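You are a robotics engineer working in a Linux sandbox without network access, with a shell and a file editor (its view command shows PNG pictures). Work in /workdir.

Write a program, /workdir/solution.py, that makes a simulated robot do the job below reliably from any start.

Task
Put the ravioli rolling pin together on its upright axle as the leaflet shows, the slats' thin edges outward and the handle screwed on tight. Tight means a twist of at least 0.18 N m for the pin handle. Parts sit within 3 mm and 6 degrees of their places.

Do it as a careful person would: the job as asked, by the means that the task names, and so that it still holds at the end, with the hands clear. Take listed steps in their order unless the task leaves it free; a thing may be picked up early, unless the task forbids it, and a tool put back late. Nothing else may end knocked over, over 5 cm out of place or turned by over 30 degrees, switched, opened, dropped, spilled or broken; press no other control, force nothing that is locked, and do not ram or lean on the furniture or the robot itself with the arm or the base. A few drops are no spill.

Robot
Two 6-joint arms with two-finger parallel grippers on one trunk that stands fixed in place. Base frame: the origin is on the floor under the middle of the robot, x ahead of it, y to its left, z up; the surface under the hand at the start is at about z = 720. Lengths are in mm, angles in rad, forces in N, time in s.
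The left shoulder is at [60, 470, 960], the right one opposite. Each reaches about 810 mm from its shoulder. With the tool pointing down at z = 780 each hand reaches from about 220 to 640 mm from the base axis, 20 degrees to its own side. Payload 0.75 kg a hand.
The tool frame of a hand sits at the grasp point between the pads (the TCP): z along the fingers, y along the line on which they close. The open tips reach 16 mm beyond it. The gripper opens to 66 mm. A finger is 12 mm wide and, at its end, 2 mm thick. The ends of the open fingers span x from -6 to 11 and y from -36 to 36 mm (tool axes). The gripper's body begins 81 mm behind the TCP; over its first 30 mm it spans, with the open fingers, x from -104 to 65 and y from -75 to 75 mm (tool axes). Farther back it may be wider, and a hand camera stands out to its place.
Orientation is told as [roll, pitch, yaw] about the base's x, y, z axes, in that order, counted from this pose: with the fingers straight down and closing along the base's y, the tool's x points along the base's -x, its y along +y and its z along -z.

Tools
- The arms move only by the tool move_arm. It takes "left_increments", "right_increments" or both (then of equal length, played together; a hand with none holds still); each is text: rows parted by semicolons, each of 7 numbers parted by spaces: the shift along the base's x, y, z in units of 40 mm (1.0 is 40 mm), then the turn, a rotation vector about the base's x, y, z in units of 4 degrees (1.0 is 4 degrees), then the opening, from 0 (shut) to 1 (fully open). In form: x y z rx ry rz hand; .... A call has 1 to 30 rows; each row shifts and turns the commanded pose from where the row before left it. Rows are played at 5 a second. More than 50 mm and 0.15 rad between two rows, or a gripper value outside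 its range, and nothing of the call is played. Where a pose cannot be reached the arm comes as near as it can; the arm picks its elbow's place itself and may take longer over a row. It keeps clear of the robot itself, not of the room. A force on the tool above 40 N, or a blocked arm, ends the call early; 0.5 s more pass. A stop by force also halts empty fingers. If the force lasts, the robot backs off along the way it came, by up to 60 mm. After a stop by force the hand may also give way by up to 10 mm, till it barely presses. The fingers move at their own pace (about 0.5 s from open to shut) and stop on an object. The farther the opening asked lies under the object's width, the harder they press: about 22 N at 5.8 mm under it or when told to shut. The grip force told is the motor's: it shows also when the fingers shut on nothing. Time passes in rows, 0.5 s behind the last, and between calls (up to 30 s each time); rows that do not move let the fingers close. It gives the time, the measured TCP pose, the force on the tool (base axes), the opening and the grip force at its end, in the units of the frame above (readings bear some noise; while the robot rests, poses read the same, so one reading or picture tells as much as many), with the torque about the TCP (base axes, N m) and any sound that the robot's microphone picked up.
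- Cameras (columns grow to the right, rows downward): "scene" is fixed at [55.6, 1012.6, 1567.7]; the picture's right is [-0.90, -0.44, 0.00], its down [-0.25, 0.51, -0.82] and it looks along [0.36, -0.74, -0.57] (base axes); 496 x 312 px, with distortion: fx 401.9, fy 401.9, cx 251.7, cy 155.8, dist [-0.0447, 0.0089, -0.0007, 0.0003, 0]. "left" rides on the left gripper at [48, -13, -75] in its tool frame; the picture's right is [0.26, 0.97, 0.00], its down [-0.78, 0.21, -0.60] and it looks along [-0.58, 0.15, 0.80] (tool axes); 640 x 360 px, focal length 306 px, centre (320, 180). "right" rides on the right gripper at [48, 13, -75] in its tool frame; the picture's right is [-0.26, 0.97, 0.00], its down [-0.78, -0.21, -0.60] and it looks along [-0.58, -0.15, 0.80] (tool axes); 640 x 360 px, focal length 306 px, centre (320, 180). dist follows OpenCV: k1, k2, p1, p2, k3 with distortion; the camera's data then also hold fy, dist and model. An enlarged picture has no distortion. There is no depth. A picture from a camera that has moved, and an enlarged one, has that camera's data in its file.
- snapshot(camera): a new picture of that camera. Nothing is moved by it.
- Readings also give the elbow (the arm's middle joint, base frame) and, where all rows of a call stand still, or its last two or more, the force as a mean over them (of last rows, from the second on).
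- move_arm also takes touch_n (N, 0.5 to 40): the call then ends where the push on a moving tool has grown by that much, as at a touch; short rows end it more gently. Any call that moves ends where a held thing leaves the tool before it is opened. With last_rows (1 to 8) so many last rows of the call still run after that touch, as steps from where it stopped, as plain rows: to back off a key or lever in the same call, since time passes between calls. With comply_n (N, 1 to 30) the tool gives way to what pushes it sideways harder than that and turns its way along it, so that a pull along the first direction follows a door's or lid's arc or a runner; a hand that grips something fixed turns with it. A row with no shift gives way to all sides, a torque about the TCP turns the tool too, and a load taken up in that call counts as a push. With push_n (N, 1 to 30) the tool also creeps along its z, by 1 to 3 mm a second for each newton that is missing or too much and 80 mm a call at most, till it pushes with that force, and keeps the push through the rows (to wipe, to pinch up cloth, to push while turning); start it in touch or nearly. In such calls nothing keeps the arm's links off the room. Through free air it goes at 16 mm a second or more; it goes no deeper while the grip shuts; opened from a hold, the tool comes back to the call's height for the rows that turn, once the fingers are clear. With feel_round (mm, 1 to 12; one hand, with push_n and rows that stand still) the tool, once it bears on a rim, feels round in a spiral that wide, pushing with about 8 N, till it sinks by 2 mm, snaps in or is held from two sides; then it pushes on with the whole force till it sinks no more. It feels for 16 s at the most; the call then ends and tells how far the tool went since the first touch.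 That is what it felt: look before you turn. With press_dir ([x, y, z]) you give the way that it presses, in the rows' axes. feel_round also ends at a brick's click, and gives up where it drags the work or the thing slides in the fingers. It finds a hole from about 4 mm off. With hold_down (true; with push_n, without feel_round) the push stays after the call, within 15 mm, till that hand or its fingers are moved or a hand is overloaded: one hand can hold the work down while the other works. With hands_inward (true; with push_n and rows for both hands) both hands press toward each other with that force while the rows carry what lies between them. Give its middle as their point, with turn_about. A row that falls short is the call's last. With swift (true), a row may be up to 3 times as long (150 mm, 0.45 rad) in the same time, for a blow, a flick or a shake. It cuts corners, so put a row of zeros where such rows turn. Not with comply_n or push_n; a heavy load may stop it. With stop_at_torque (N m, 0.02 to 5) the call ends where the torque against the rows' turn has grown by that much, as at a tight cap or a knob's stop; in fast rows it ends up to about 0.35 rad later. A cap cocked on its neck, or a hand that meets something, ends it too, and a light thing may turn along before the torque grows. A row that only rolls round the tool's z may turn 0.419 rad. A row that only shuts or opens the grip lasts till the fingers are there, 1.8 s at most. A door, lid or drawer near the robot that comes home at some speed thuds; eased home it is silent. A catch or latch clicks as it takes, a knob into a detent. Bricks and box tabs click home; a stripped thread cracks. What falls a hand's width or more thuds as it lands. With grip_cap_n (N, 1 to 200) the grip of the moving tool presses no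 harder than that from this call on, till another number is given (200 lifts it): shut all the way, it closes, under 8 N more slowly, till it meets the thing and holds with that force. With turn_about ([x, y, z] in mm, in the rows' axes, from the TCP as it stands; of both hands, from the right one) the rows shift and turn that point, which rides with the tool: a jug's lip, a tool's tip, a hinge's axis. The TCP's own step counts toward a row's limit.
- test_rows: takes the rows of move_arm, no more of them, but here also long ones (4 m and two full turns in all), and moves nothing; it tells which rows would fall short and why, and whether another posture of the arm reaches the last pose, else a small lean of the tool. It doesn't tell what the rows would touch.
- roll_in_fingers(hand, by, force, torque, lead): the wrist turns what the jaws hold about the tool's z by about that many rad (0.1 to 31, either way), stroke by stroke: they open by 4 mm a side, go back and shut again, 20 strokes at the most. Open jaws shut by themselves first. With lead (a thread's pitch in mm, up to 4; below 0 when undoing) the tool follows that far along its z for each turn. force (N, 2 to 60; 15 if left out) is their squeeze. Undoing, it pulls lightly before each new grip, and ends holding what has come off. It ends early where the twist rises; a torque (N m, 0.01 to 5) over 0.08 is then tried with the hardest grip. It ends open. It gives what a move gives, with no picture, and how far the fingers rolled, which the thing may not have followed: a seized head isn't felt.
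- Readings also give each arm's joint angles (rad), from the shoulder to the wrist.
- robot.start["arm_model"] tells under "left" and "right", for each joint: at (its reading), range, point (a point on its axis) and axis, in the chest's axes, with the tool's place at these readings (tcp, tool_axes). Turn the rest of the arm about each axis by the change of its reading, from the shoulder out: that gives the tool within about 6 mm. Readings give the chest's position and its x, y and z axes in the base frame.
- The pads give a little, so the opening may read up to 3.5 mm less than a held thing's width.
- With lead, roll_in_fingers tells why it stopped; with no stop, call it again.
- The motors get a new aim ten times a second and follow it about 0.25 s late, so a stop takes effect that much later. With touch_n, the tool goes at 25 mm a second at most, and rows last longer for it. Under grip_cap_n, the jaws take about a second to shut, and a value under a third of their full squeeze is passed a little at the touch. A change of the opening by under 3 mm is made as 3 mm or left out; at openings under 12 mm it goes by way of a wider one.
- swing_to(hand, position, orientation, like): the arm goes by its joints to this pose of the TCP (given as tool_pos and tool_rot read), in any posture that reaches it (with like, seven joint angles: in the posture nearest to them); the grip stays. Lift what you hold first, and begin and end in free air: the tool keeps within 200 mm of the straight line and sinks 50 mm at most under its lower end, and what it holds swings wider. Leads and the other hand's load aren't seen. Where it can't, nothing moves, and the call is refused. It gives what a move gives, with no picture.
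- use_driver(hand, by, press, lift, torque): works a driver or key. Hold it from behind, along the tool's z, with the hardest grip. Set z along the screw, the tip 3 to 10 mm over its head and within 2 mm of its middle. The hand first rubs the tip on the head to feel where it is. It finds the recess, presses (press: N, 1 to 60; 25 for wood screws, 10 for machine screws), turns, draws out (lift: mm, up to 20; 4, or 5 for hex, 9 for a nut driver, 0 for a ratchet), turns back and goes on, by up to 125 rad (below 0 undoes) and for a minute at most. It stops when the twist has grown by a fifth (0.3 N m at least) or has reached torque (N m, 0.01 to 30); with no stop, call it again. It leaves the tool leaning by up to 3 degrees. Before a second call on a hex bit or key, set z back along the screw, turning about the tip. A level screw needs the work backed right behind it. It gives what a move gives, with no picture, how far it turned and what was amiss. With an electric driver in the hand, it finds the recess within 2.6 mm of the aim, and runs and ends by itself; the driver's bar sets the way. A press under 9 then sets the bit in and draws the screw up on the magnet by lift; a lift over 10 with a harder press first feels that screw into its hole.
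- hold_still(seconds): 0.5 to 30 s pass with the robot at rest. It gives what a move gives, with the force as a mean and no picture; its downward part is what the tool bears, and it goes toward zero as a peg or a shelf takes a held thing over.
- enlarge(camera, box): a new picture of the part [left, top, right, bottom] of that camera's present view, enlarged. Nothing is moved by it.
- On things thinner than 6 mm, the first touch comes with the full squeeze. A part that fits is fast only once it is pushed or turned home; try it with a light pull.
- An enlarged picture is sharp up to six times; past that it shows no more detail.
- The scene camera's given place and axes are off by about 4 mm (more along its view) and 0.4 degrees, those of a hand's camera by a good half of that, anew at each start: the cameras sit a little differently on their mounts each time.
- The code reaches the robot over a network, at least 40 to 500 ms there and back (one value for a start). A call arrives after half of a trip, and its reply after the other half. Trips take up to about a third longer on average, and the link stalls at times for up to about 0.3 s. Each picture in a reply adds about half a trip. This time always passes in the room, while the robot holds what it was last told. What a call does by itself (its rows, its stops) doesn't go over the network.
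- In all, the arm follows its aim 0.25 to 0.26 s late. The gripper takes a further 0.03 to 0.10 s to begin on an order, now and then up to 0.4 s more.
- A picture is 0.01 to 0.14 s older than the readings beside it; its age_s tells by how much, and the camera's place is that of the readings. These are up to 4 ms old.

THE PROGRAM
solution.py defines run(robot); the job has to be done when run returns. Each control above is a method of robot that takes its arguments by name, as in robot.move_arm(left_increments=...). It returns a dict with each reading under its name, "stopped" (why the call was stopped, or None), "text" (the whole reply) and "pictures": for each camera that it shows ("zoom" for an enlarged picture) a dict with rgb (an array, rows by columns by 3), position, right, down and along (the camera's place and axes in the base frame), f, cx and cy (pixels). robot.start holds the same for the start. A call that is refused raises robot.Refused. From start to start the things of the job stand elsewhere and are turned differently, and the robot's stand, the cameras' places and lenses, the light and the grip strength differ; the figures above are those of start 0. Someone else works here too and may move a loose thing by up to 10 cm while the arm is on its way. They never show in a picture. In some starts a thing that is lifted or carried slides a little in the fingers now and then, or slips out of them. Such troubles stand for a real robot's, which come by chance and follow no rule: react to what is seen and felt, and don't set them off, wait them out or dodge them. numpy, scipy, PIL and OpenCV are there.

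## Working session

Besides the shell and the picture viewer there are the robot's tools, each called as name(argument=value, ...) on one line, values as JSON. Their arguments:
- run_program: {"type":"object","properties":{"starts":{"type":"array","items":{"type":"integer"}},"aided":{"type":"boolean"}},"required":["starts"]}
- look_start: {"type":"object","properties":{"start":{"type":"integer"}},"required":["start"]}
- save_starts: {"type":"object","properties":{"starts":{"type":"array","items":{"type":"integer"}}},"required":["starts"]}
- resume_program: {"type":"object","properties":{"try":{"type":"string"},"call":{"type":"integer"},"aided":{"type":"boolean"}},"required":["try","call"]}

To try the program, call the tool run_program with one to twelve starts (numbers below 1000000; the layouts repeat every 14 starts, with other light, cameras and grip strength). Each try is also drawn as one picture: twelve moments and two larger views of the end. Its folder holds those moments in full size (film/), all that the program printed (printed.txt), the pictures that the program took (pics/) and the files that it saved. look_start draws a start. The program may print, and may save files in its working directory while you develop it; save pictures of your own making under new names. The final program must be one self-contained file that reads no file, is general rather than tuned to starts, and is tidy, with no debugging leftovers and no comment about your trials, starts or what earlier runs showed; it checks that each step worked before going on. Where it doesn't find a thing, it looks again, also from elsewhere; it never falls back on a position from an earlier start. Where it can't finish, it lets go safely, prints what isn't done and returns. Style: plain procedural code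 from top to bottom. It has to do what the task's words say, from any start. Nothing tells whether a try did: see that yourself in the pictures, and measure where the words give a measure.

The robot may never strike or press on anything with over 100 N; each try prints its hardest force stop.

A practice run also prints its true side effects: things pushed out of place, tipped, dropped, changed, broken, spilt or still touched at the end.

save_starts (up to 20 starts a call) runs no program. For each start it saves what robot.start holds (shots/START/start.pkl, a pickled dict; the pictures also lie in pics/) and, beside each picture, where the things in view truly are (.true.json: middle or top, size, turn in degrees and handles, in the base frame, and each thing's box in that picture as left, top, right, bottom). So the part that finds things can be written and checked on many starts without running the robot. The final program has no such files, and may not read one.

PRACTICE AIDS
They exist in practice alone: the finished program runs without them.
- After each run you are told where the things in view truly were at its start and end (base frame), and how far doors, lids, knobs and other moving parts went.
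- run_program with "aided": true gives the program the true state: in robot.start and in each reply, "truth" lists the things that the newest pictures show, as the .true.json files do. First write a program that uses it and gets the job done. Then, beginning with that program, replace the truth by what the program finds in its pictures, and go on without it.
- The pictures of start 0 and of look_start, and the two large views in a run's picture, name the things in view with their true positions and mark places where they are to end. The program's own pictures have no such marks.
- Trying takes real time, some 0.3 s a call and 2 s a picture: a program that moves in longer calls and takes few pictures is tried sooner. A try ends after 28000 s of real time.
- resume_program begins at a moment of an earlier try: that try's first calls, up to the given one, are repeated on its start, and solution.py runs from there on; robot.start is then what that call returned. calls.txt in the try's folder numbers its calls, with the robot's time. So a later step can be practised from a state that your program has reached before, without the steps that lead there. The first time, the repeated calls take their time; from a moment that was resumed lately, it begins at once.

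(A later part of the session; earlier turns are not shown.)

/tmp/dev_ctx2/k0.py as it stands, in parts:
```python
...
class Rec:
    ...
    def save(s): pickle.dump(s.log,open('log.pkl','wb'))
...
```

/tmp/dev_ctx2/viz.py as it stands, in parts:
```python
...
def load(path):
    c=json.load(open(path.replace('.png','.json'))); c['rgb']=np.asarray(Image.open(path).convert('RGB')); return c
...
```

View /workdir/runs/032_start49/film.png

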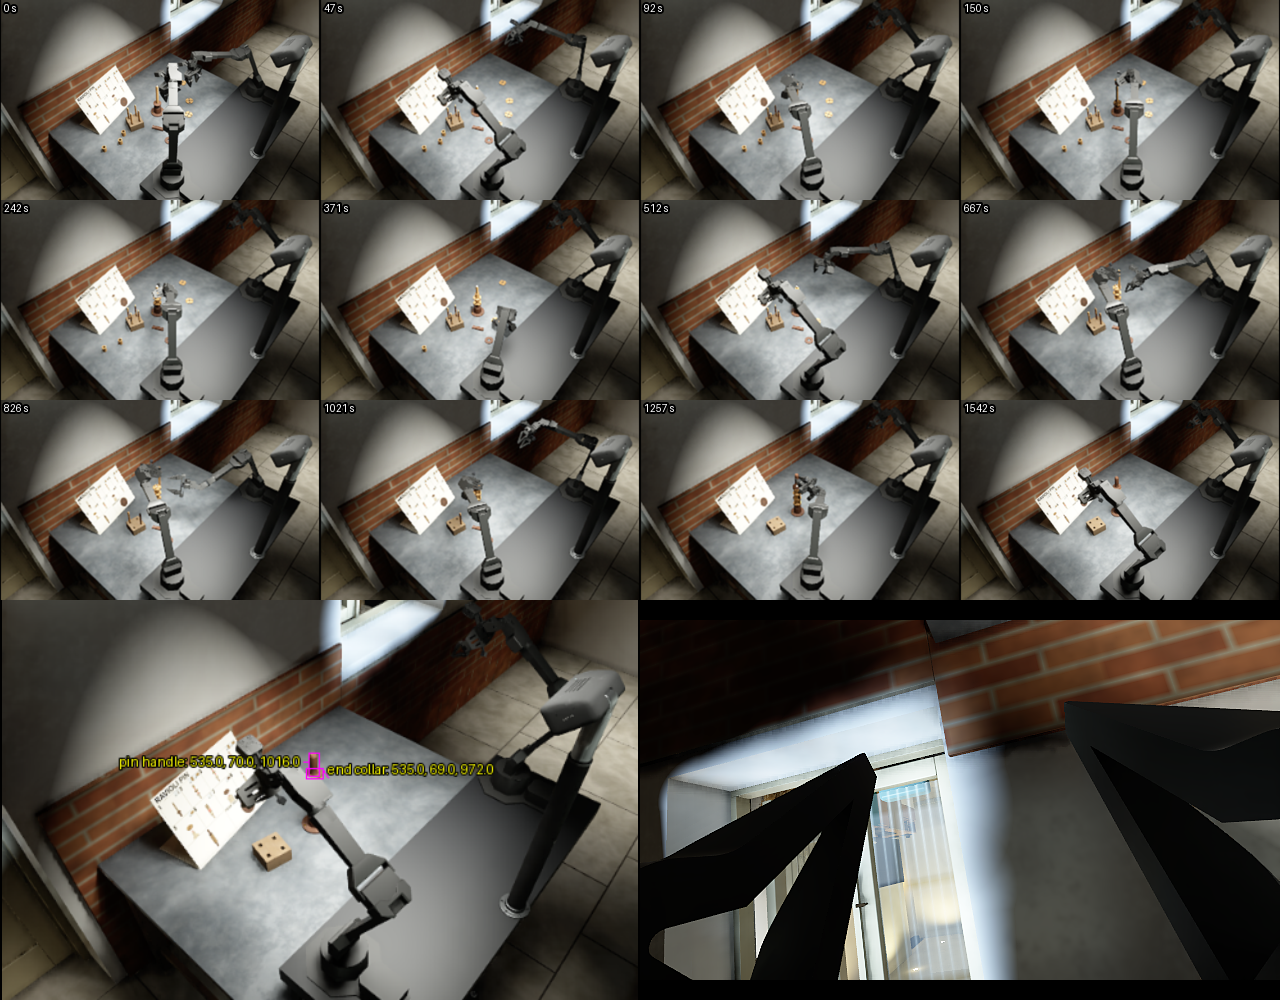

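```bash
cd /workdir; cmp solution.py dev/hist/sol_032_clean.py && echo same; for s in 40 41 42 43 44 45 46 47 48 49 50 51; do d=runs/032_start$s; echo "== $s: calls $(wc -l < $d/calls.txt) pics $(ls $d/pics/*.png | wc -l)"; cat $d/printed.txt | head -20; done; ls runs/032_start49 runs/032_start49/film; head -20 runs/032_start49/calls.txt
```

```text
same
== 40: calls 931 pics 176
The pin is together; its handle is tight at 0.24 N m.
== 41: calls 852 pics 158
The pin is together; its handle is tight at 0.20 N m.
== 42: calls 948 pics 179
The pin is together; its handle is tight at 0.23 N m.
== 43: calls 957 pics 177
The pin is together; its handle is tight at 0.51 N m.
== 44: calls 796 pics 153
The pin is together; its handle is tight at 0.31 N m.
== 45: calls 924 pics 171
The pin is together; its handle is tight at 0.35 N m.
== 46: calls 929 pics 165
The pin is together; its handle is tight at 0.31 N m.
== 47: calls 967 pics 181
The pin is together; its handle is tight at 0.38 N m.
== 48: calls 954 pics 170
The pin is together; its handle is tight at 0.31 N m.
== 49: calls 885 pics 165
The pin is together; its handle is tight at 0.32 N m.
== 50: calls 923 pics 180
The pin is together; its handle is tight at 0.32 N m.
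== 51: calls 1049 pics 194
The pin is together; its handle is tight at 0.21 N m.
runs/032_start49:
calls.txt
film
film.png
pics
printed.txt
solution.py

runs/032_start49/film:
00_0s.png
01_47s.png
02_92s.png
03_150s.png
04_242s.png
05_371s.png
06_512s.png
07_667s.png
08_826s.png
09_1021s.png
10_1257s.png
11_1542s.png
1 0.2 s snapshot
2 6.5 s swing_to
3 8.2 s swing_to
4 8.4 s snapshot
5 12.5 s swing_to
6 12.7 s snapshot
7 14.3 s snapshot
8 16.4 s swing_to
9 18.2 s swing_to
10 18.5 s snapshot
11 23.6 s swing_to
12 23.8 s snapshot
13 26.3 s swing_to
14 26.6 s snapshot
15 29.7 s swing_to
16 30.0 s snapshot
17 32.4 s swing_to
18 32.6 s snapshot
19 34.5 s swing_to
20 34.7 s snapshot
```

```bash
cd /workdir; grep -n "^def " solution.py | tail -70
```

```text
1331:def comfort(hand, path):
1337:def easiest_path(hand, tools):
1348:def way_down(hand, tool, height, count):
1352:def lift_for(thing):
1360:def rate_approach(hand, thing, tool, gone=()):
1372:def free_notches():
1378:def flips(kind):
1383:def seats(kind, height):
1390:def rate_seat(hand, thing, seat, held, known):
1406:def best_seat(hand, thing, height, held, known):
1411:def as_gripped(thing, tool):
1420:def plan_pick(hand, thing, height=None):
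1437:def shut(robot, hand, width, what):
1445:def grasp(robot, hand, thing):
1451:def find_load(robot, thing, eye, point=None, radius=None):
1463:def see_load(robot, thing, *arguments):
1470:def approach(robot, hand, thing, grip, above):
1491:def pick(robot, hand, thing, grip, above):
1517:def back_off(robot, hand, distance=55):
1530:def plan_put_down(hand, thing):
1549:def put_down(robot, hand, thing):
1574:def holder_moved():
1581:def holder_motion(step):
1587:def ease_of_taking(thing, gone):
1598:def ease_after(step, things, gone):
1615:def plan_drag(step):
1636:def drag_holder(robot, step, slat, grip, above):
1655:def make_room(robot, things, gone):
1676:def best_pick(hands, things, height=None):
1683:def fetch(robot, kind, height):
1721:def top_part():
1726:def notches_pose():
1731:def find_turn(hand, view):
1741:def notch_vote(view, seat):
1751:def read_notches(robot):
1773:def lower_end(thing):
1778:def tool_at(thing, level):
1785:def level_of(thing):
1789:def bring_over(robot, thing, height):
1800:def lowest_level(thing):
1808:def line_up(robot, thing, level, headings):
1830:def dip(robot, thing, mouth, level):
1838:def lower(robot, thing, level):
1844:def note_seated(thing, lift=0.0):
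1851:def leave_in_seat(robot, thing, lift=0.0):
1858:def thread_on(robot, thing, height):
1876:def pass_disc(robot, slat, mouth, level):
1892:def press_home(robot, slat):
1910:def slide_in(robot, slat, height):
1932:def stand_on_stud(robot, handle, height):
1949:def search_axle(robot, thing):
1988:def sweep(start, angle, sink=0.0):
1994:def plan_sweep(hand, level, angle, opening, cameras):
2012:def reach_round(robot, hand, level, angle, opening, cameras):
2025:def let_go(robot, hand, opening):
2032:def turn_with(robot, hand, start, angle):
2039:def turn_pin(robot, angle):
2056:def turn_to(yaw):
2061:def face_pin(robot, home):
2075:def hold_pin(robot, yaw):
2085:def stroke(robot, start, opening):
2103:def handle_lift():
2108:def screw_on(robot, yaw):
2148:def parts_left():
2152:def get_ready(robot):
2179:def get_clear(robot, hand):
2190:def fit_part(robot, home):
2206:def persist(robot, step, *arguments):
2222:def withdraw(robot):
2232:def run(robot):
```

```bash
cd /workdir; sed -n 1435,1530p solution.py; sed -n 1680,1990p solution.py
```

```text
def shut(robot, hand, width, what):
    set_fingers(robot, hand, 0)
    set_fingers(robot, hand, 0)
    if not -5.5 < ARMS[hand]["gap"] - width < 2.5:
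        set_fingers(robot, hand, min(width + 24, OPEN))
        raise Trouble("the fingers did not get hold of the %s" % what)


def grasp(robot, hand, thing):
    shut(robot, hand, WIDTHS[thing["kind"]], thing["kind"])
    put(thing, tool_pose(hand) @ as_gripped(thing, tool_pose(hand)), doubts(1.0, 0.04), hand)
    thing["state"] = "held"


def find_load(robot, thing, eye, point=None, radius=None):
    """Find how a thing lies in the fingers, also after a slide; gives the view, or None where it doesn't show the thing."""
    point = thing_pose(thing)[:3, 3] if point is None else point
    view = take_picture(robot, eye, point, radius or max(HALF_LENGTHS[thing["kind"]] + 8, 34))
    pivot = inverse(thing["frame"]) @ pose(PAD)
    for shift, angle, least in ((0.2, 0.006, 0.52), (2, 0.06, 0.6), (6, 0.2, 0.65)):
        loosen(thing, adjoint(pivot) @ doubts(shift, angle) @ adjoint(pivot).T)
        if observe(eye, view, thing, least):
            return view
    return None


def see_load(robot, thing, *arguments):
    view = find_load(robot, thing, *arguments)
    if view is None:
        raise Trouble("the %s is not to be seen in the fingers" % thing["kind"])
    return view


def approach(robot, hand, thing, grip, above):
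    """Bring the open fingers down round a thing, looking at it on the way."""
    lift = lift_for(thing)
    travel(robot, hand, above)
    set_fingers(robot, hand, OPEN)
    if lift > 50:
        glide(robot, hand, shifted(thing["frame"] @ grip, HOVER))
    look(robot, hand)
    if thing["missed"]:
        glide(robot, hand, shifted(thing["frame"] @ grip, lift * UP))
        give_up_place(thing)
    if OPENINGS[thing["kind"]] < OPEN:
        set_fingers(robot, hand, OPENINGS[thing["kind"]])
    for height in (16, 2):
        settle(robot, hand, shifted(thing["frame"] @ grip, height * UP), 2, PAD)
        if look_closely(robot, hand, carry(thing["frame"] @ grip, PAD), 36, [thing]) == [False]:
            glide(robot, hand, shifted(tool_pose(hand), lift * UP))
            give_up_place(thing)
    settle(robot, hand, thing["frame"] @ grip, 1.0, PAD)


def pick(robot, hand, thing, grip, above):
    """Take a thing and lift it free. Where a slat jams and brings the holder along, set them down again."""
    lift, stored = lift_for(thing), thing["state"] == "stored"
    approach(robot, hand, thing, grip, above)
    low = tool_pose(hand)
    try:
        grasp(robot, hand, thing)
    finally:
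        glide(robot, hand, shifted(tool_pose(hand), lift * UP), 6)
    if not stored:
        return
    holder = things_of("holder")[0]
    jostle(holder_and_slats(), holder["frame"], table_doubt(holder["frame"], 2, 0.03))
    burden = 0.3 * (low[2, 3] + lift - tool_pose(hand)[2, 3]) - ARMS[hand]["force"][2]
    if burden > SLAT_BURDEN:
        glide(robot, hand, shifted(low, -4 * UP), 4)
        relax(robot, hand)
        put(thing, low @ thing["frame"], doubts(1, 0.03), follows=thing_motion(holder))
        thing["state"] = "stored"
        jostle(holder_and_slats(), holder["frame"], table_doubt(holder["frame"], 8, 0.1))
        set_fingers(robot, hand, OPENINGS["slat"])
        glide(robot, hand, shifted(tool_pose(hand), HOVER))
        look_at_holder(robot, -1.2)
        raise Trouble("the slat jams in the holder")


def back_off(robot, hand, distance=55):
    """Draw the fingers back and up, by the freest straight way."""
    tool, options = tool_pose(hand), []
    level = unit(tool[:3, 2] * [1, 1, 0])
    for direction in (-tool[:3, 2], unit(UP - level), UP, -level, unit(0.4 * UP - level)):
        tools = straight(tool, shifted(tool, distance * direction), 8)
        path = follow(hand, true_joints(hand), tools)
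        if len(path) == len(tools):
            options.append((np.minimum(clearance(hand, path), 20).sum(), tools))
    if options:
        trace(robot, hand, max(options, key=lambda option: option[0])[1])


def plan_put_down(hand, thing):
    return rating, hand, thing, grip, above


def fetch(robot, kind, height):
    """Get a part of this kind into the left hand, held so that it can go to its place. Awkward ones are first moved nearer."""
    if load_of("left"):
        return load_of("left")
    for attempt in range(5):
        if LOST or not things_of("holder") or not things_of(kind, "loose", "stored"):
            survey(robot)
        park(robot, "right")
        if kind == "slat" and things_of("holder"):
            if "slat" in missing_kinds():
                suppose_slats(things_of("holder")[0])
            read_holder(robot)
        loose = [thing for thing in things_of(kind, "loose", "stored") if thing.get("facing", True)]
        if not loose:
            raise Trouble("no %s is to be found" % kind)
        if kind == "slat":
            make_room(robot, things_of(None, "loose", "stored"), things_of("slat", "stored"))
        else:
            make_room(robot, [max(loose, key=lambda thing: ease_of_taking(thing, []))], [])
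        direct = best_pick(["left"], loose, height)
        ferry = best_pick(HANDS, loose) if direct[0] <= (attempt == 0 and kind != "slat") else direct
        rating, hand, thing, grip, above = plan = ferry if ferry[0] > 1.3 * direct[0] else direct
        if rating == 0:
            for thing in things_of(kind, "loose"):
                forget(thing)
            raise Trouble("no hand can reach the %s" % kind)
        park(robot, other_hand(hand))
        pick(robot, hand, thing, grip, above)
        if plan is direct:
            return thing
        put_down(robot, hand, thing)
        park(robot, hand)
    raise Trouble("the %s can't be taken as needed" % kind)


# ---------------------------------------------------------------- putting parts on the axle


def top_part():
    """The uppermost disc or collar on the axle."""
    return max(things_of("disc", "placed") + things_of("collar", "placed"), key=lambda thing: thing["seat"][2, 3])


def notches_pose():
    """The axle's pose as the top disc tells it, which has some play on the shaft."""
    return top_part()["frame"] @ inverse(top_part()["seat"])


def find_turn(hand, view):
    """Find the top disc in a close view, however far the pin has spun; tells whether it was found."""
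    if observe(hand, view, top_part(), 0.7):
        return True
    pin_moved(0.08)
    share, angle = try_turns(hand, view, top_part(), np.radians(np.arange(-40, 50, 10)))[0]
    pin_moved(0.05, angle * (share > 0.6))
    return observe(hand, view, top_part(), 0.6)


def notch_vote(view, seat):
    """Whether a close view shows a slat's end flush in a notch: 1 for yes, -1 for no and 0 where it is hidden."""
    guess = inverse(camera_pose("left")) @ notches_pose() @ seat
    blockers = [blocker for blocker in blockers_for("left") if blocker[0] is not SHAPES["slat"]]
    fit = fit_shape(view, SHAPES["slat"], guess, doubts([0.6, 0.6, 0.3], [0.002, 0.002, 0.04]), blockers)
    spots = [[(x, y, 76) for x in (-3, 0, 3) for y in (-aside, aside)] for aside in (0.6, 9)]
    end, beside = [np.median(sample(view["level"], project(view, carry(guess, points)))) for points in spots]
    return 0 if fit is None else 1 if fit["share"] > 0.55 and end > 0.85 * beside else -1


def read_notches(robot):
    """Look at the top disc till it is clear how the pin is turned and which notches hold a slat; set the map by that."""
    notches = [pose(axes=turn(2, yaw)) @ pose([NOTCH_RADIUS, 0, SLAT_HEIGHT]) for yaw in QUARTERS]
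    votes = np.array([0 if yaw in free_notches() else 2 for yaw in QUARTERS])
    park(robot, "right")
    for number, heading in enumerate((-0.5, -1.4, 0.1, -1.0, -0.3)):
        top = carry(axle_pose(), [0, 0, STACK_TOP])
        if number or np.linalg.norm(camera_pose("left")[:3, 3] - top) > 220:
            go_to_see(robot, "left", top, 170, heading, 0.55)
            look(robot, "left")
        view = take_picture(robot, "left", top, 40)
        if find_turn("left", view):
            votes += [notch_vote(view, seat) for seat in notches]
            if ((votes > 1) | (votes < 0)).all():
                break
    else:
        raise Trouble("the top disc's notches can't be made out")
    THINGS[:] = [thing for thing in THINGS if (thing["kind"], thing["state"]) != ("slat", "placed")]
    for seat in itertools.compress(notches, votes > 0):
        note_seated({"kind": "slat", "seat": seat})


def lower_end(thing):
    """The middle of a held part's lower end, in the tool's axes."""
    return carry(thing["frame"], [0, 0, -HALF_LENGTHS[thing["kind"]] * np.sign(thing["seat"][2, 2])])


def tool_at(thing, level):
    """The tool pose that holds a part in line with its seat, its lower end at a level of the axle."""
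    guide = notches_pose() if thing["kind"] == "slat" else axle_pose()
    lift = level + HALF_LENGTHS[thing["kind"]] - thing["seat"][2, 3]
    return guide @ shifted(thing["seat"], lift * UP) @ inverse(thing["frame"])


def level_of(thing):
    return carry(inverse(axle_pose()) @ tool_pose("left"), lower_end(thing))[2]


def bring_over(robot, thing, height):
    """Choose a held part's seat and bring it beside the top of the axle."""
    rating, path, thing["seat"] = best_seat("left", thing, height, thing["frame"], {})
    if rating == 0:
        raise Trouble("the %s lies wrong in the fingers" % thing["kind"])
    over, thing["way"] = tool_at(thing, AXLE_TOP + 18), path[3::3]
    beside = nearest_posture("left", shifted(over, -45 * unit(over[:3, 2] * [1, 1, 0])), path[0])
    travel(robot, "left", path[0] if beside is None else beside)
    look_closely(robot, "left", carry(axle_pose(), [0, 0, 240]), 45, things_of("axle"))


def lowest_level(thing):
    """The level down to which the fingers can go with a held part's lower end, and open there."""
    levels = np.linspace(AXLE_TOP, thing["seat"][2, 3] - HALF_LENGTHS[thing["kind"]], 60)
    path = follow("left", true_joints("left"), [tool_at(thing, level) for level in levels])
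    free = np.r_[clearance("left", path, RELEASES[thing["kind"]], [thing]) > 1, False] if len(path) else [False]
    return levels[max(np.argmin(free) - 1, 0)]


def line_up(robot, thing, level, headings):
    """Hold a part's lower end in line at a level, as the left camera sees it, or the right one from these headings."""
    for number in range(5):
        settle(robot, "left", tool_at(thing, level), 1.2 if number else 2.5, lower_end(thing), 0.3)
        if headings:
            point = carry(tool_at(thing, level), lower_end(thing))
            if number < len(headings):
                go_to_see(robot, "right", point, 160, headings[number], 1.15, 35)
            view = see_load(robot, thing, "right", point + min(12, HALF_LENGTHS[thing["kind"]] - 15) * UP, 42)
            if thing["kind"] == "slat":
                find_turn("right", view)
            elif thing["seat"][2, 3] > STACK_TOP:
                observe("right", view, top_part())
            else:
                for guide in things_of("sleeve", "placed") + things_of("axle"):
                    observe("right", view, guide)
        else:
            observe("left", see_load(robot, thing, "left"), things_of("axle")[0])
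        if number + 1 >= len(headings) and distance_to("left", tool_at(thing, level), lower_end(thing), 0.3) < 2:
            break


def dip(robot, thing, mouth, level):
    """Lower a part's end from just over the level of a mouth to a level in it; tells whether it went in."""
    settle(robot, "left", tool_at(thing, mouth + 3), 0.9, lower_end(thing), 0.3)
    inch(robot, "left", tool_at(thing, level - 2), lower_end(thing), 0.5, 6)
    pin_moved(0.03)
    return level_of(thing) < level + 4


def lower(robot, thing, level):
    """Slide a part down to a level; tells whether it got there."""
    glide(robot, "left", tool_at(thing, level - 3), 5)
    return level_of(thing) < level + 6


def note_seated(thing, lift=0.0):
    """Put a part on the map at its seat, or so far over it; it counts as missed till a picture shows it."""
    put(thing, axle_pose() @ shifted(thing["seat"], lift * UP), doubts([0.3, 0.3, 0.5], [0.01, 0.01, 0.02]),
        follows=thing_motion(things_of("axle")[0]))
    thing.update(state="placed", missed=1)


def leave_in_seat(robot, thing, lift=0.0):
    relax(robot, "left")
    note_seated(thing, lift)
    set_fingers(robot, "left", RELEASES[thing["kind"]])
    pin_moved(0.05)


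def thread_on(robot, thing, height):
    """Lower a held disc, sleeve or collar down the axle to its height. Where it keeps catching, the right camera helps."""
    see_load(robot, thing, "left")
    bring_over(robot, thing, height)
    for headings in ([], [], [0.1, 1.4], [1.4, 0.1]):
        glide(robot, "left", tool_at(thing, AXLE_TOP + 10))
        line_up(robot, thing, AXLE_TOP + 3, headings)
        lowest = lowest_level(thing)
        if lowest > SHAFT_TOP - 1:
            raise Trouble("the %s lies wrong in the fingers" % thing["kind"])
        if dip(robot, thing, SHAFT_TOP, max(SHAFT_TOP - 10, lowest)) and lower(robot, thing, lowest):
            leave_in_seat(robot, thing)
            back_off(robot, "left")
            look(robot, "left")
            return
    raise Trouble("the %s won't go down the axle" % thing["kind"])


def pass_disc(robot, slat, mouth, level):
    """Lower a slat's end through the notch of a lower disc, whose top is at mouth; tells whether it got to a level.

    Where it meets the disc it is lifted a little and tried with other tilts about the notches that already guide it.
    """
    pivot = pose(carry(axle_pose(), [*slat["seat"][:2, 3], mouth / 2 + 144]))
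    for attempt in range(13):
        tilt = (attempt > 0) * (0.033 + 0.004 * attempt) * turn(2, 2.4 * attempt)[0]
        lean = nudge(pivot, np.r_[0, 0, 0, tilt]) @ inverse(pivot)
        over, under = lean @ tool_at(slat, mouth + 5), lean @ tool_at(slat, level)
        trace(robot, "left", straight(tool_pose("left"), over, 6) + [over] + straight(over, under, 5))
        if level_of(slat) < level + 8:
            return True
    return False


def press_home(robot, slat):
    """Push a slat down with the shut fingers, till they meet the top disc; where it sticks, again from other sides."""
    edge = np.array([-4.0, 0.0, 10.0])
    top = carry(axle_pose(), [*slat["seat"][:2, 3], STACK_TOP])
    flush = pose(top, tool_pose("left")[:3, :3]) @ pose(-edge * [np.sign(tool_pose("left")[2, 0]), 1, 1])
    glide(robot, "left", shifted(tool_pose("left"), 30 * UP))
    set_fingers(robot, "left", 0)
    for attempt in range(5):
        glide(robot, "left", shifted(flush, 2.5 * (attempt > 0) * turn(2, 2.4 * attempt)[0] - (3 + 3 * attempt) * UP), 6)
        proud = (tool_pose("left") - flush)[2, 3]
        glide(robot, "left", shifted(flush, (proud + 25) * UP))
        if proud < 6:
            break
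    glide(robot, "left", shifted(tool_pose("left"), 25 * UP))
    pin_moved(0.05)
    return proud < 6


def slide_in(robot, slat, height):
    """Slide a held slat down a free row of notches."""
    bring_over(robot, slat, height)
    headings = [0.1, 1.4]
    go_to_see(robot, "right", carry(axle_pose(), [0, 0, 290]), 200, headings[0], 1.2, 40)
    look(robot, "right")
    for _ in range(6):
        glide(robot, "left", tool_at(slat, AXLE_TOP + 10))
        line_up(robot, slat, STACK_TOP + 6, headings)
        lowest = lowest_level(slat)
        if lowest > 170:
            raise Trouble("the slat has slid too far in the fingers")
        if dip(robot, slat, STACK_TOP, STACK_TOP - 9) and pass_disc(robot, slat, 200, 184):
            pass_disc(robot, slat, 152, max(lowest, 135))
            leave_in_seat(robot, slat)
            if press_home(robot, slat):
                look(robot, "right")
            return
        headings.reverse()
    raise Trouble("the slat won't go into its notch")


def stand_on_stud(robot, handle, height):
    """Lower the held handle over the stud, till it stands on the thread."""
    see_load(robot, handle, "left")
    bring_over(robot, handle, height)
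    headings = [0.1, 1.4]
    for _ in range(5):
        glide(robot, "left", tool_at(handle, AXLE_TOP + 10))
        line_up(robot, handle, AXLE_TOP + 4, headings)
        if dip(robot, handle, AXLE_TOP, AXLE_TOP - 6):
            leave_in_seat(robot, handle, THREAD)
            back_off(robot, "left")
            look(robot, "right")
            return
        headings.reverse()
    raise Trouble("the handle won't go over the stud")


def search_axle(robot, thing):
    """Look along the axle for a part that was let go or lost there. Where it hangs over its seat, it is loose again."""
    kind, seat, options = thing["kind"], thing["seat"], []
    forget(thing)
    lifts = np.arange(0, AXLE_TOP + HALF_LENGTHS[kind] - seat[2, 3] + 1, 5)
    lifts = {"handle": [THREAD], "slat": [0, 8, 56, 104]}.get(kind, lifts)
    spread = doubts([1.5, 1.5, 0.8], 0.04) if kind == "slat" else doubts([1.5, 1.5, 2.5], [0.03, 0.03, 0.2])
    for hand, heading in (("left", -0.5), ("right", 0.5)):
        park(robot, other_hand(hand))
        go_to_see(robot, hand, carry(axle_pose(), [0, 0, seat[2, 3] / 2 + 140]), 250, heading, 1.1, 60)
        view = look(robot, hand)
        colour, blockers = wood_mask(hand, view, kind), blockers_for(hand)
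        for lift in lifts:
            guess = seen_from(hand, {"hand": None, "frame": axle_pose() @ shifted(seat, lift * UP)})[0]
            fit = fit_shape(view, SHAPES[kind], guess, spread, blockers)
            if fit and fit["share"] > 0.62 and colour[silhouette(view, SHAPES[kind], fit["frame"])].mean() > 0.6:
                options.append((fit["share"] + 0.02 * (lift == 0), camera_pose(hand) @ fit["frame"]))
        if options:
            break
    else:
        if kind == "slat":
            read_notches(robot)
        raise Trouble("the %s is not to be seen on the axle" % kind)
    frame = max(options, key=lambda option: option[0])[1]
    lift = carry(inverse(axle_pose()), frame[:3, 3])[2] - seat[2, 3]
    if lift > lifts[0] + 3.5:
        put(thing, frame, doubts(1.5, 0.04))
        thing["state"] = "loose"
        raise Trouble("the %s hangs over its place" % kind)
    note_seated(thing, lifts[0])


# ---------------------------------------------------------------- turning about the axle

FLANGE_GRIP, STUD_GRIP, HANDLE_GRIP = 94, 263, 305
STROKE, PITCH, TIGHT = 1.6, 1.25, 0.18
NOTCH_BEARING = np.radians(190)


def sweep(start, angle, sink=0.0):
    """Tool poses that go from start round the axle."""
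    shares = np.linspace(0, 1, int(abs(angle) / 0.125) + 2)
```

```bash
cd /workdir; sed -n 2036,2245p solution.py; ls runs/032_start49/pics | grep png | tr '\n' ' '
```

```text
    pin_moved(0.05, yaw_of(tool_pose(hand) @ inverse(before)))


def turn_pin(robot, angle):
    """Turn the pin by its stud, stroke by stroke."""
    strokes = int(abs(angle) / 0.9) + 1
    park(robot, "right")
    start = reach_round(robot, "left", STUD_GRIP, angle / strokes, 40, [True])
    for stroke in range(strokes):
        if stroke:
            set_fingers(robot, "left", 40)
            trace(robot, "left", sweep(start, angle / strokes)[::-1])
            settle(robot, "left", start, 2, PAD)
        shut(robot, "left", 7.5, "stud")
        turn_with(robot, "left", start, angle / strokes)
    let_go(robot, "left", 40)
    pin_moved(0.06)
    read_notches(robot)


def turn_to(yaw):
    """The shortest turn that gives the pin a yaw."""
    return (yaw - yaw_of(axle_pose()) + np.pi) % (2 * np.pi) - np.pi


def face_pin(robot, home):
    """Turn the pin till a free notch faces the robot, or with none left back to its home yaw."""
    for _ in range(5):
        yaws = [NOTCH_BEARING - yaw for yaw in free_notches()] or [home]
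        angle = min((turn_to(yaw) for yaw in yaws), key=lambda angle: abs(angle - 0.3))
        if abs(angle) < 0.25:
            return
        turn_pin(robot, np.clip(angle, -1.75, 1.75))
    raise Trouble("the pin won't turn")


# ---------------------------------------------------------------- screwing the handle on


def hold_pin(robot, yaw):
    """Take the pin by its flange with the right hand, and hold it at a yaw."""
    look(robot, "right")
    angle = np.clip(turn_to(yaw), -0.5, 0.5)
    start = reach_round(robot, "right", FLANGE_GRIP, angle, OPEN, [True, False])
    shut(robot, "right", WIDTHS["disc"], "pin")
    turn_with(robot, "right", start, np.clip(turn_to(yaw), angle - 0.1, angle + 0.1))
    jostle(things_of("axle") + things_of(None, "placed"), axle_pose(), doubts(0.2, [0.008, 0.008, 0.01]))


def stroke(robot, start, opening):
    """Go back round the handle from start with open fingers, then clockwise with this opening, pressing down lightly.

    Gives the torque about the axle at the end, as the mean of what the two arms read.
    """
    take_command(robot, "left")
    back = sweep(start, STROKE)[1:]
    path = follow("left", true_joints("left"), back + sweep(back[-1], -STROKE, 3)[1:])
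    if len(path) < 2 * len(back):
        raise Trouble("the left arm can't get round the handle")
    back, forth = np.split(commands_along("left", path), 2)
    openings = [OPENINGS["handle"]] * (len(back) + 2) + [opening] * (len(forth) + 1)
    play(robot, "left", np.vstack([ARMS["left"]["command"], back, back[-1], back[-1], forth]), openings)
    left, right = [arm["torque"][2] + np.cross((tool_pose(hand) - axle_pose())[:3, 3] / 1000, arm["force"])[2]
                   for hand, arm in ARMS.items()]
    return (left - right) / 2


def handle_lift():
    handle = things_of("handle", "placed")[0]
    return (inverse(notches_pose()) @ handle["frame"] - handle["seat"])[2, 3]


def screw_on(robot, yaw):
    """Hold the pin at a yaw and turn the handle till it is down and the fingers slip on it; gives the twist.

    Strokes with open fingers tell how much of the torque is the arms' own friction. Rows are
    relative and their errors add up, so every few strokes the command is set anew.
    """
    handle = things_of("handle", "placed")[0]
    needed, twists = max(0, handle_lift()) / PITCH * 2 * np.pi / STROKE, []
    hold_pin(robot, yaw)
    start = nudge(reach_round(robot, "left", HANDLE_GRIP, STROKE, OPENINGS["handle"], [False]), [0, 0, 4, 0, 0, 0])
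    friction = np.mean([stroke(robot, start, OPENINGS["handle"]) for _ in range(2)])
    for count in range(1, int(needed) + 13):
        if count % 4 == 0:
            swing(robot, "left", true_joints("left"))
        twists.append(stroke(robot, start, 0) - friction)
        twist = np.sort(twists)[-3:].mean()
        if not -7 < ARMS["left"]["gap"] - WIDTHS["handle"] < 2.5:
            raise Trouble("the fingers lost the handle")
        if handle_lift() > 0:
            handle["frame"] = shifted(handle["frame"], -PITCH * STROKE / (2 * np.pi) * UP)
        if count >= max(needed, 5) and twist >= TIGHT and np.mean(twists[-5:-2]) >= 0.85 * TIGHT:
            break
    let_go(robot, "left", OPENINGS["handle"])
    let_go(robot, "right", OPEN)
    pin_moved(0.05)
    go_to_see(robot, "right", carry(axle_pose(), [0, 0, 262]), 170, 0.7, 1.2, 35)
    loosen(handle, doubts([0.2, 0.2, 2.5], 0.005))
    look(robot, "right")
    seen = look_closely(robot, "right", carry(axle_pose(), [0, 0, 268]), 40, [top_part(), handle])
    if not seen[1] or handle_lift() > 2 or twist < TIGHT:
        raise Trouble("the handle does not get down and tight")
    return twist


# ---------------------------------------------------------------- the job

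PARTS = [("disc", 100), ("sleeve", 124), ("disc", 148), ("sleeve", 172), ("disc", 196), ("sleeve", 220), ("disc", 244),
         *4 * [("slat", SLAT_HEIGHT)], ("collar", 252), ("handle", 296)]


def parts_left():
    return PARTS[len(things_of(None, "placed")):]


def get_ready(robot):
    """Find the arms' errors and all things; gives the yaw at which the axle stands.

    Each arm first maps the table alone: till then it can't tell the other arm's finds apart.
    """
    clear_map()
    for hand in reversed(HANDS):
        THINGS.clear()
        view = take_picture(robot, hand)
        observe_fingers(hand, view)
        discover(hand, view)
        park(robot, other_hand(hand))
        for _, place, heading in [entry for entry in SURVEY if entry[0] == hand][:2]:
            look_over(robot, hand, place, heading, 400)
    survey(robot, 6)
    if not things_of("axle") or not things_of("holder"):
        raise Trouble("the axle or the slat holder is not to be found")
    for hand, heading in (("right", 0.7), ("left", -0.5)):
        park(robot, other_hand(hand))
        go_to_see(robot, hand, carry(axle_pose(), [0, 0, 230]), 150, heading, 0.8)
        look(robot, hand)
        if not all(look_closely(robot, hand, carry(axle_pose(), [0, 0, 230]), 45, things_of("axle"))):
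            raise Trouble("the cameras don't agree on the axle")
    HOLDER_HOME[:] += holder_moved()
    return yaw_of(axle_pose())


def get_clear(robot, hand):
    """Bring a hand into free air: lift what it carries, or else open it and draw it back."""
    if load_of(hand):
        set_fingers(robot, hand, 0)
        glide(robot, hand, shifted(tool_pose(hand), (lift_for(load_of(hand)) - 15) * UP))
    elif clearance(hand, true_joints(hand)) < 15:
        relax(robot, hand)
        set_fingers(robot, hand, min(ARMS[hand]["gap"] + 16, OPEN))
        back_off(robot, hand)


def fit_part(robot, home):
    """Fetch the next part, put it in its place and see that it is there."""
    if not load_of("left") and parts_left()[0][0] in ("slat", "collar"):
        face_pin(robot, home)
    kind, height = parts_left()[0]
    thing = fetch(robot, kind, height)
    try:
        {"slat": slide_in, "handle": stand_on_stud}.get(kind, thread_on)(robot, thing, height)
    except Trouble:
        if thing["state"] == "held" or "seat" not in thing:
            raise
        get_clear(robot, "left")
    if thing["state"] == "lost" or thing["missed"]:
        search_axle(robot, thing)


def persist(robot, step, *arguments):
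    """Do a step. After a trouble, get the hands clear and begin it anew, every other time with a new grip."""
    for attempt in range(9):
        try:
            for hand in HANDS * (attempt > 0):
                get_clear(robot, hand)
                if load_of(hand) and (hand == "right" or attempt % 2 == 0):
                    put_down(robot, hand, load_of(hand))
            return step(robot, *arguments)
        except (Trouble, robot.Refused, np.linalg.LinAlgError) as trouble:
            last = trouble
            for hand in HANDS:
                doubt_arm(hand)
    raise Trouble(last)


def withdraw(robot):
    """Leave both hands empty and clear of everything."""
    for hand in HANDS:
        if load_of(hand):
            put_down(robot, hand, load_of(hand))
        get_clear(robot, hand)
    for hand in HANDS:
        park(robot, hand)


def run(robot):
    set_up_arms(robot.start)
    try:
        home = persist(robot, get_ready)
        while parts_left():
            persist(robot, fit_part, home)
        print("The pin is together; its handle is tight at %.2f N m." % persist(robot, screw_on, home))
    except Trouble as trouble:
        left_over = [kind for kind, _ in parts_left()] + ["tightening the handle"]
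        print("Not done: %s, because %s." % (", ".join(left_over), trouble))
    try:
        persist(robot, withdraw)
    except Trouble as trouble:
        print("The hands are not clear: %s." % trouble)
000_left.png 000_right.png 000_scene.png 001_right.png 005_right.png 008_right.png 009_left.png 013_left.png 016_left.png 018_left.png 021_right.png 023_left.png 025_right.png 028_left.png 032_right.png 034_right.png 035_zoom.png 041_left.png 043_zoom.png 048_left.png 051_zoom.png 053_zoom.png 059_zoom.png 063_zoom.png 065_zoom.png 069_zoom.png 084_left.png 091_left.png 095_zoom.png 099_zoom.png 109_zoom.png 116_zoom.png 120_zoom.png 131_left.png 138_left.png 140_zoom.png 143_zoom.png 159_zoom.png 165_zoom.png 169_zoom.png 184_left.png 194_left.png 199_zoom.png 201_zoom.png 216_zoom.png 219_zoom.png 222_zoom.png 231_left.png 239_right.png 241_zoom.png 243_zoom.png 251_zoom.png 253_right.png 254_zoom.png 261_right.png 269_left.png 271_zoom.png 273_zoom.png 280_zoom.png 286_zoom.png 288_zoom.png 298_left.png 305_left.png 308_zoom.png 312_zoom.png 317_zoom.png 325_zoom.png 327_zoom.png 330_zoom.png 341_left.png 349_right.png 353_zoom.png 356_zoom.png 364_zoom.png 366_right.png 367_zoom.png 373_right.png 381_left.png 383_zoom.png 385_zoom.png 392_zoom.png 399_zoom.png 401_zoom.png 407_zoom.png 418_left.png 422_left.png 423_zoom.png 424_zoom.png 425_zoom.png 426_zoom.png 431_left.png 434_zoom.png 436_zoom.png 452_left.png 456_left.png 460_zoom.png 462_zoom.png 475_zoom.png 478_right.png 482_zoom.png 489_zoom.png 493_zoom.png 497_zoom.png 512_zoom.png 519_zoom.png 521_zoom.png 534_right.png 545_left.png 549_left.png 564_zoom.png 572_left.png 575_zoom.png 577_zoom.png 583_zoom.png 587_right.png 592_zoom.png 599_zoom.png 622_right.png 632_left.png 634_left.png 650_zoom.png 657_left.png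 661_zoom.png 663_zoom.png 672_zoom.png 677_right.png 682_zoom.png 688_zoom.png 703_right.png 710_left.png 712_left.png 727_zoom.png 732_left.png 735_zoom.png 737_zoom.png 747_zoom.png 750_right.png 754_zoom.png 760_zoom.png 773_right.png 780_left.png 784_left.png 797_zoom.png 802_left.png 804_zoom.png 806_zoom.png 818_zoom.png 823_zoom.png 825_zoom.png 835_left.png 841_left.png 844_zoom.png 849_zoom.png 854_zoom.png 860_zoom.png 864_zoom.png 867_zoom.png 875_right.png 876_right.png 882_right.png 884_right.png 894_left.png 897_left.png 947_right.png 948_zoom.png 
```

```bash
cd /workdir; mkdir -p pics; cat > dev/t40.py <<'E'
import glob, sys, json, os, numpy as np
from PIL import Image, ImageDraw
# for each start: the zoom pictures that show the top disc from above (taken by the left camera at the stack top)
tiles=[]
for s in range(40,52):
    d=f'runs/032_start{s}/pics'
    zs=sorted(glob.glob(d+'/*_zoom.png'), key=lambda p:int(os.path.basename(p).split('_')[0]))
    if s==40:
        print(open(zs[-1].replace('.png','.json')).read()[:900])
    print(s,len(zs),[os.path.basename(z)[:-9] for z in zs[-22:]])
E
python3 dev/t40.py
```

```text
{"position": [411.1, -77.6, 1045.6], "right": [-0.3, 0.7517, 0.5873], "down": [0.6362, -0.301, 0.7103], "along": [0.7107, 0.5868, -0.388], "f": 764.7, "cx": 320.0, "cy": 160.0, "age_s": 0.046}
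40 97 ['688', '697', '751', '762', '765', '779', '787', '793', '837', '842', '850', '852', '858', '864', '866', '886', '888', '895', '899', '903', '909', '991']
41 89 ['596', '602', '654', '665', '667', '681', '692', '699', '741', '751', '753', '759', '763', '765', '771', '797', '800', '805', '809', '814', '821', '910']
42 108 ['760', '765', '768', '775', '785', '788', '795', '801', '850', '857', '859', '868', '872', '874', '878', '896', '898', '905', '909', '914', '920', '1009']
43 103 ['776', '785', '789', '791', '838', '844', '851', '853', '864', '867', '869', '875', '897', '900', '907', '912', '917', '920', '922', '928', '933', '1020']
44 88 ['577', '617', '626', '628', '635', '642', '646', '688', '712', '718', '721', '727', '730', '732', '735', '753', '755', '762', '766', '773', '778', '859']
45 97 ['691', '694', '745', '756', '758', '768', '775', '783', '828', '835', '837', '846', '850', '852', '855', '873', '875', '880', '887', '891', '896', '982']
46 96 ['701', '707', '749', '760', '762', '768', '781', '790', '827', '834', '836', '850', '859', '861', '864', '882', '884', '891', '895', '898', '905', '989']
47 106 ['753', '758', '761', '773', '783', '839', '846', '848', '856', '860', '862', '886', '888', '899', '904', '921', '923', '929', '935', '939', '944', '1032']
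48 100 ['772', '774', '781', '791', '795', '803', '809', '811', '852', '860', '863', '869', '874', '878', '881', '903', '905', '912', '916', '923', '926', '1018']
49 95 ['672', '682', '688', '727', '735', '737', '747', '754', '760', '797', '804', '806', '818', '823', '825', '844', '849', '854', '860', '864', '867', '948']
50 100 ['715', '719', '763', '772', '774', '780', '787', '795', '840', '851', '853', '859', '862', '864', '880', '882', '891', '898', '902', '906', '909', '985']
51 112 ['842', '849', '857', '859', '867', '874', '877', '935', '963', '972', '974', '980', '985', '987', '991', '1008', '1010', '1016', '1021', '1025', '1028', '1110']
```

```bash
cd /workdir; cat > dev/t40.py <<'E'
import glob, sys, json, os, numpy as np
from PIL import Image, ImageDraw
num=lambda p:int(os.path.basename(p).split('_')[0])
tiles=[]; ends=[]
for s in range(40,52):
    d=f'runs/032_start{s}/pics'
    zs=sorted(glob.glob(d+'/*_zoom.png'), key=num)
    good=[]
    for z in zs:
        j=json.load(open(z.replace('.png','.json')))
        p,a=np.array(j['position']),np.array(j['along'])
        t=(968-p[2])/a[2]; q=p+t*a
        if a[2]<-0.72 and 120<t<260 and abs(q[0]-535)<25 and min(abs(q[1]-20),abs(q[1]-70))<25: good.append(z)
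    print(s,[num(z) for z in good])
    z=good[-1]
    im=Image.open(z).convert('RGB'); im.thumbnail((400,400)); ImageDraw.Draw(im).text((4,4),f'{s}:{num(z)}',fill=(255,0,0)); tiles.append(im)
    rs=sorted(glob.glob(d+'/*_right.png'), key=num)[-1]
    im=Image.open(rs).convert('RGB'); ImageDraw.Draw(im).text((4,4),f'{s}:{num(rs)}',fill=(255,0,0)); ends.append(im)
for name,ts,c in (('tops',tiles,4),('ends',ends,3)):
    w=max(t.width for t in ts); h=max(t.height for t in ts)
    M=Image.new('RGB',(w*c,h*((len(ts)+c-1)//c)))
    for i,t in enumerate(ts): M.paste(t,((i%c)*w,(i//c)*h))
    M.save(f'pics/{name}032.png'); print(M.size)
E
python3 dev/t40.py
```

```text
40 [95, 133, 169, 173, 209, 282, 377, 379, 383, 459, 464, 842, 866]
41 [44, 66, 68, 114, 146, 188, 191, 261, 301, 303, 305, 374, 564, 765, 771]
42 [34, 81, 86, 125, 129, 206, 240, 303, 306, 339, 404]
43 [72, 118, 125, 173, 176, 222, 292, 364, 369, 444, 560, 844, 869, 875]
44 [71, 109, 111, 155, 192, 195, 240, 353, 357, 359, 732, 735]
45 [70, 111, 114, 187, 220, 298, 333, 336, 340, 410, 412, 852, 855]
46 [71, 111, 115, 161, 165, 203, 285, 332, 338, 415, 417, 861, 864]
47 [89, 94, 132, 171, 174, 212, 215, 286, 322, 324, 328, 410, 415, 862]
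48 [74, 79, 125, 170, 219, 303, 341, 425]
49 [65, 69, 120, 169, 222, 288, 327, 330, 401, 407, 825]
50 [115, 157, 164, 259, 262, 303, 305, 372, 375, 411, 413, 496]
51 [65, 107, 110, 187, 236, 238, 307, 338, 340, 402, 405, 559, 963, 987, 991]
(1600, 675)
(1920, 1440)
```

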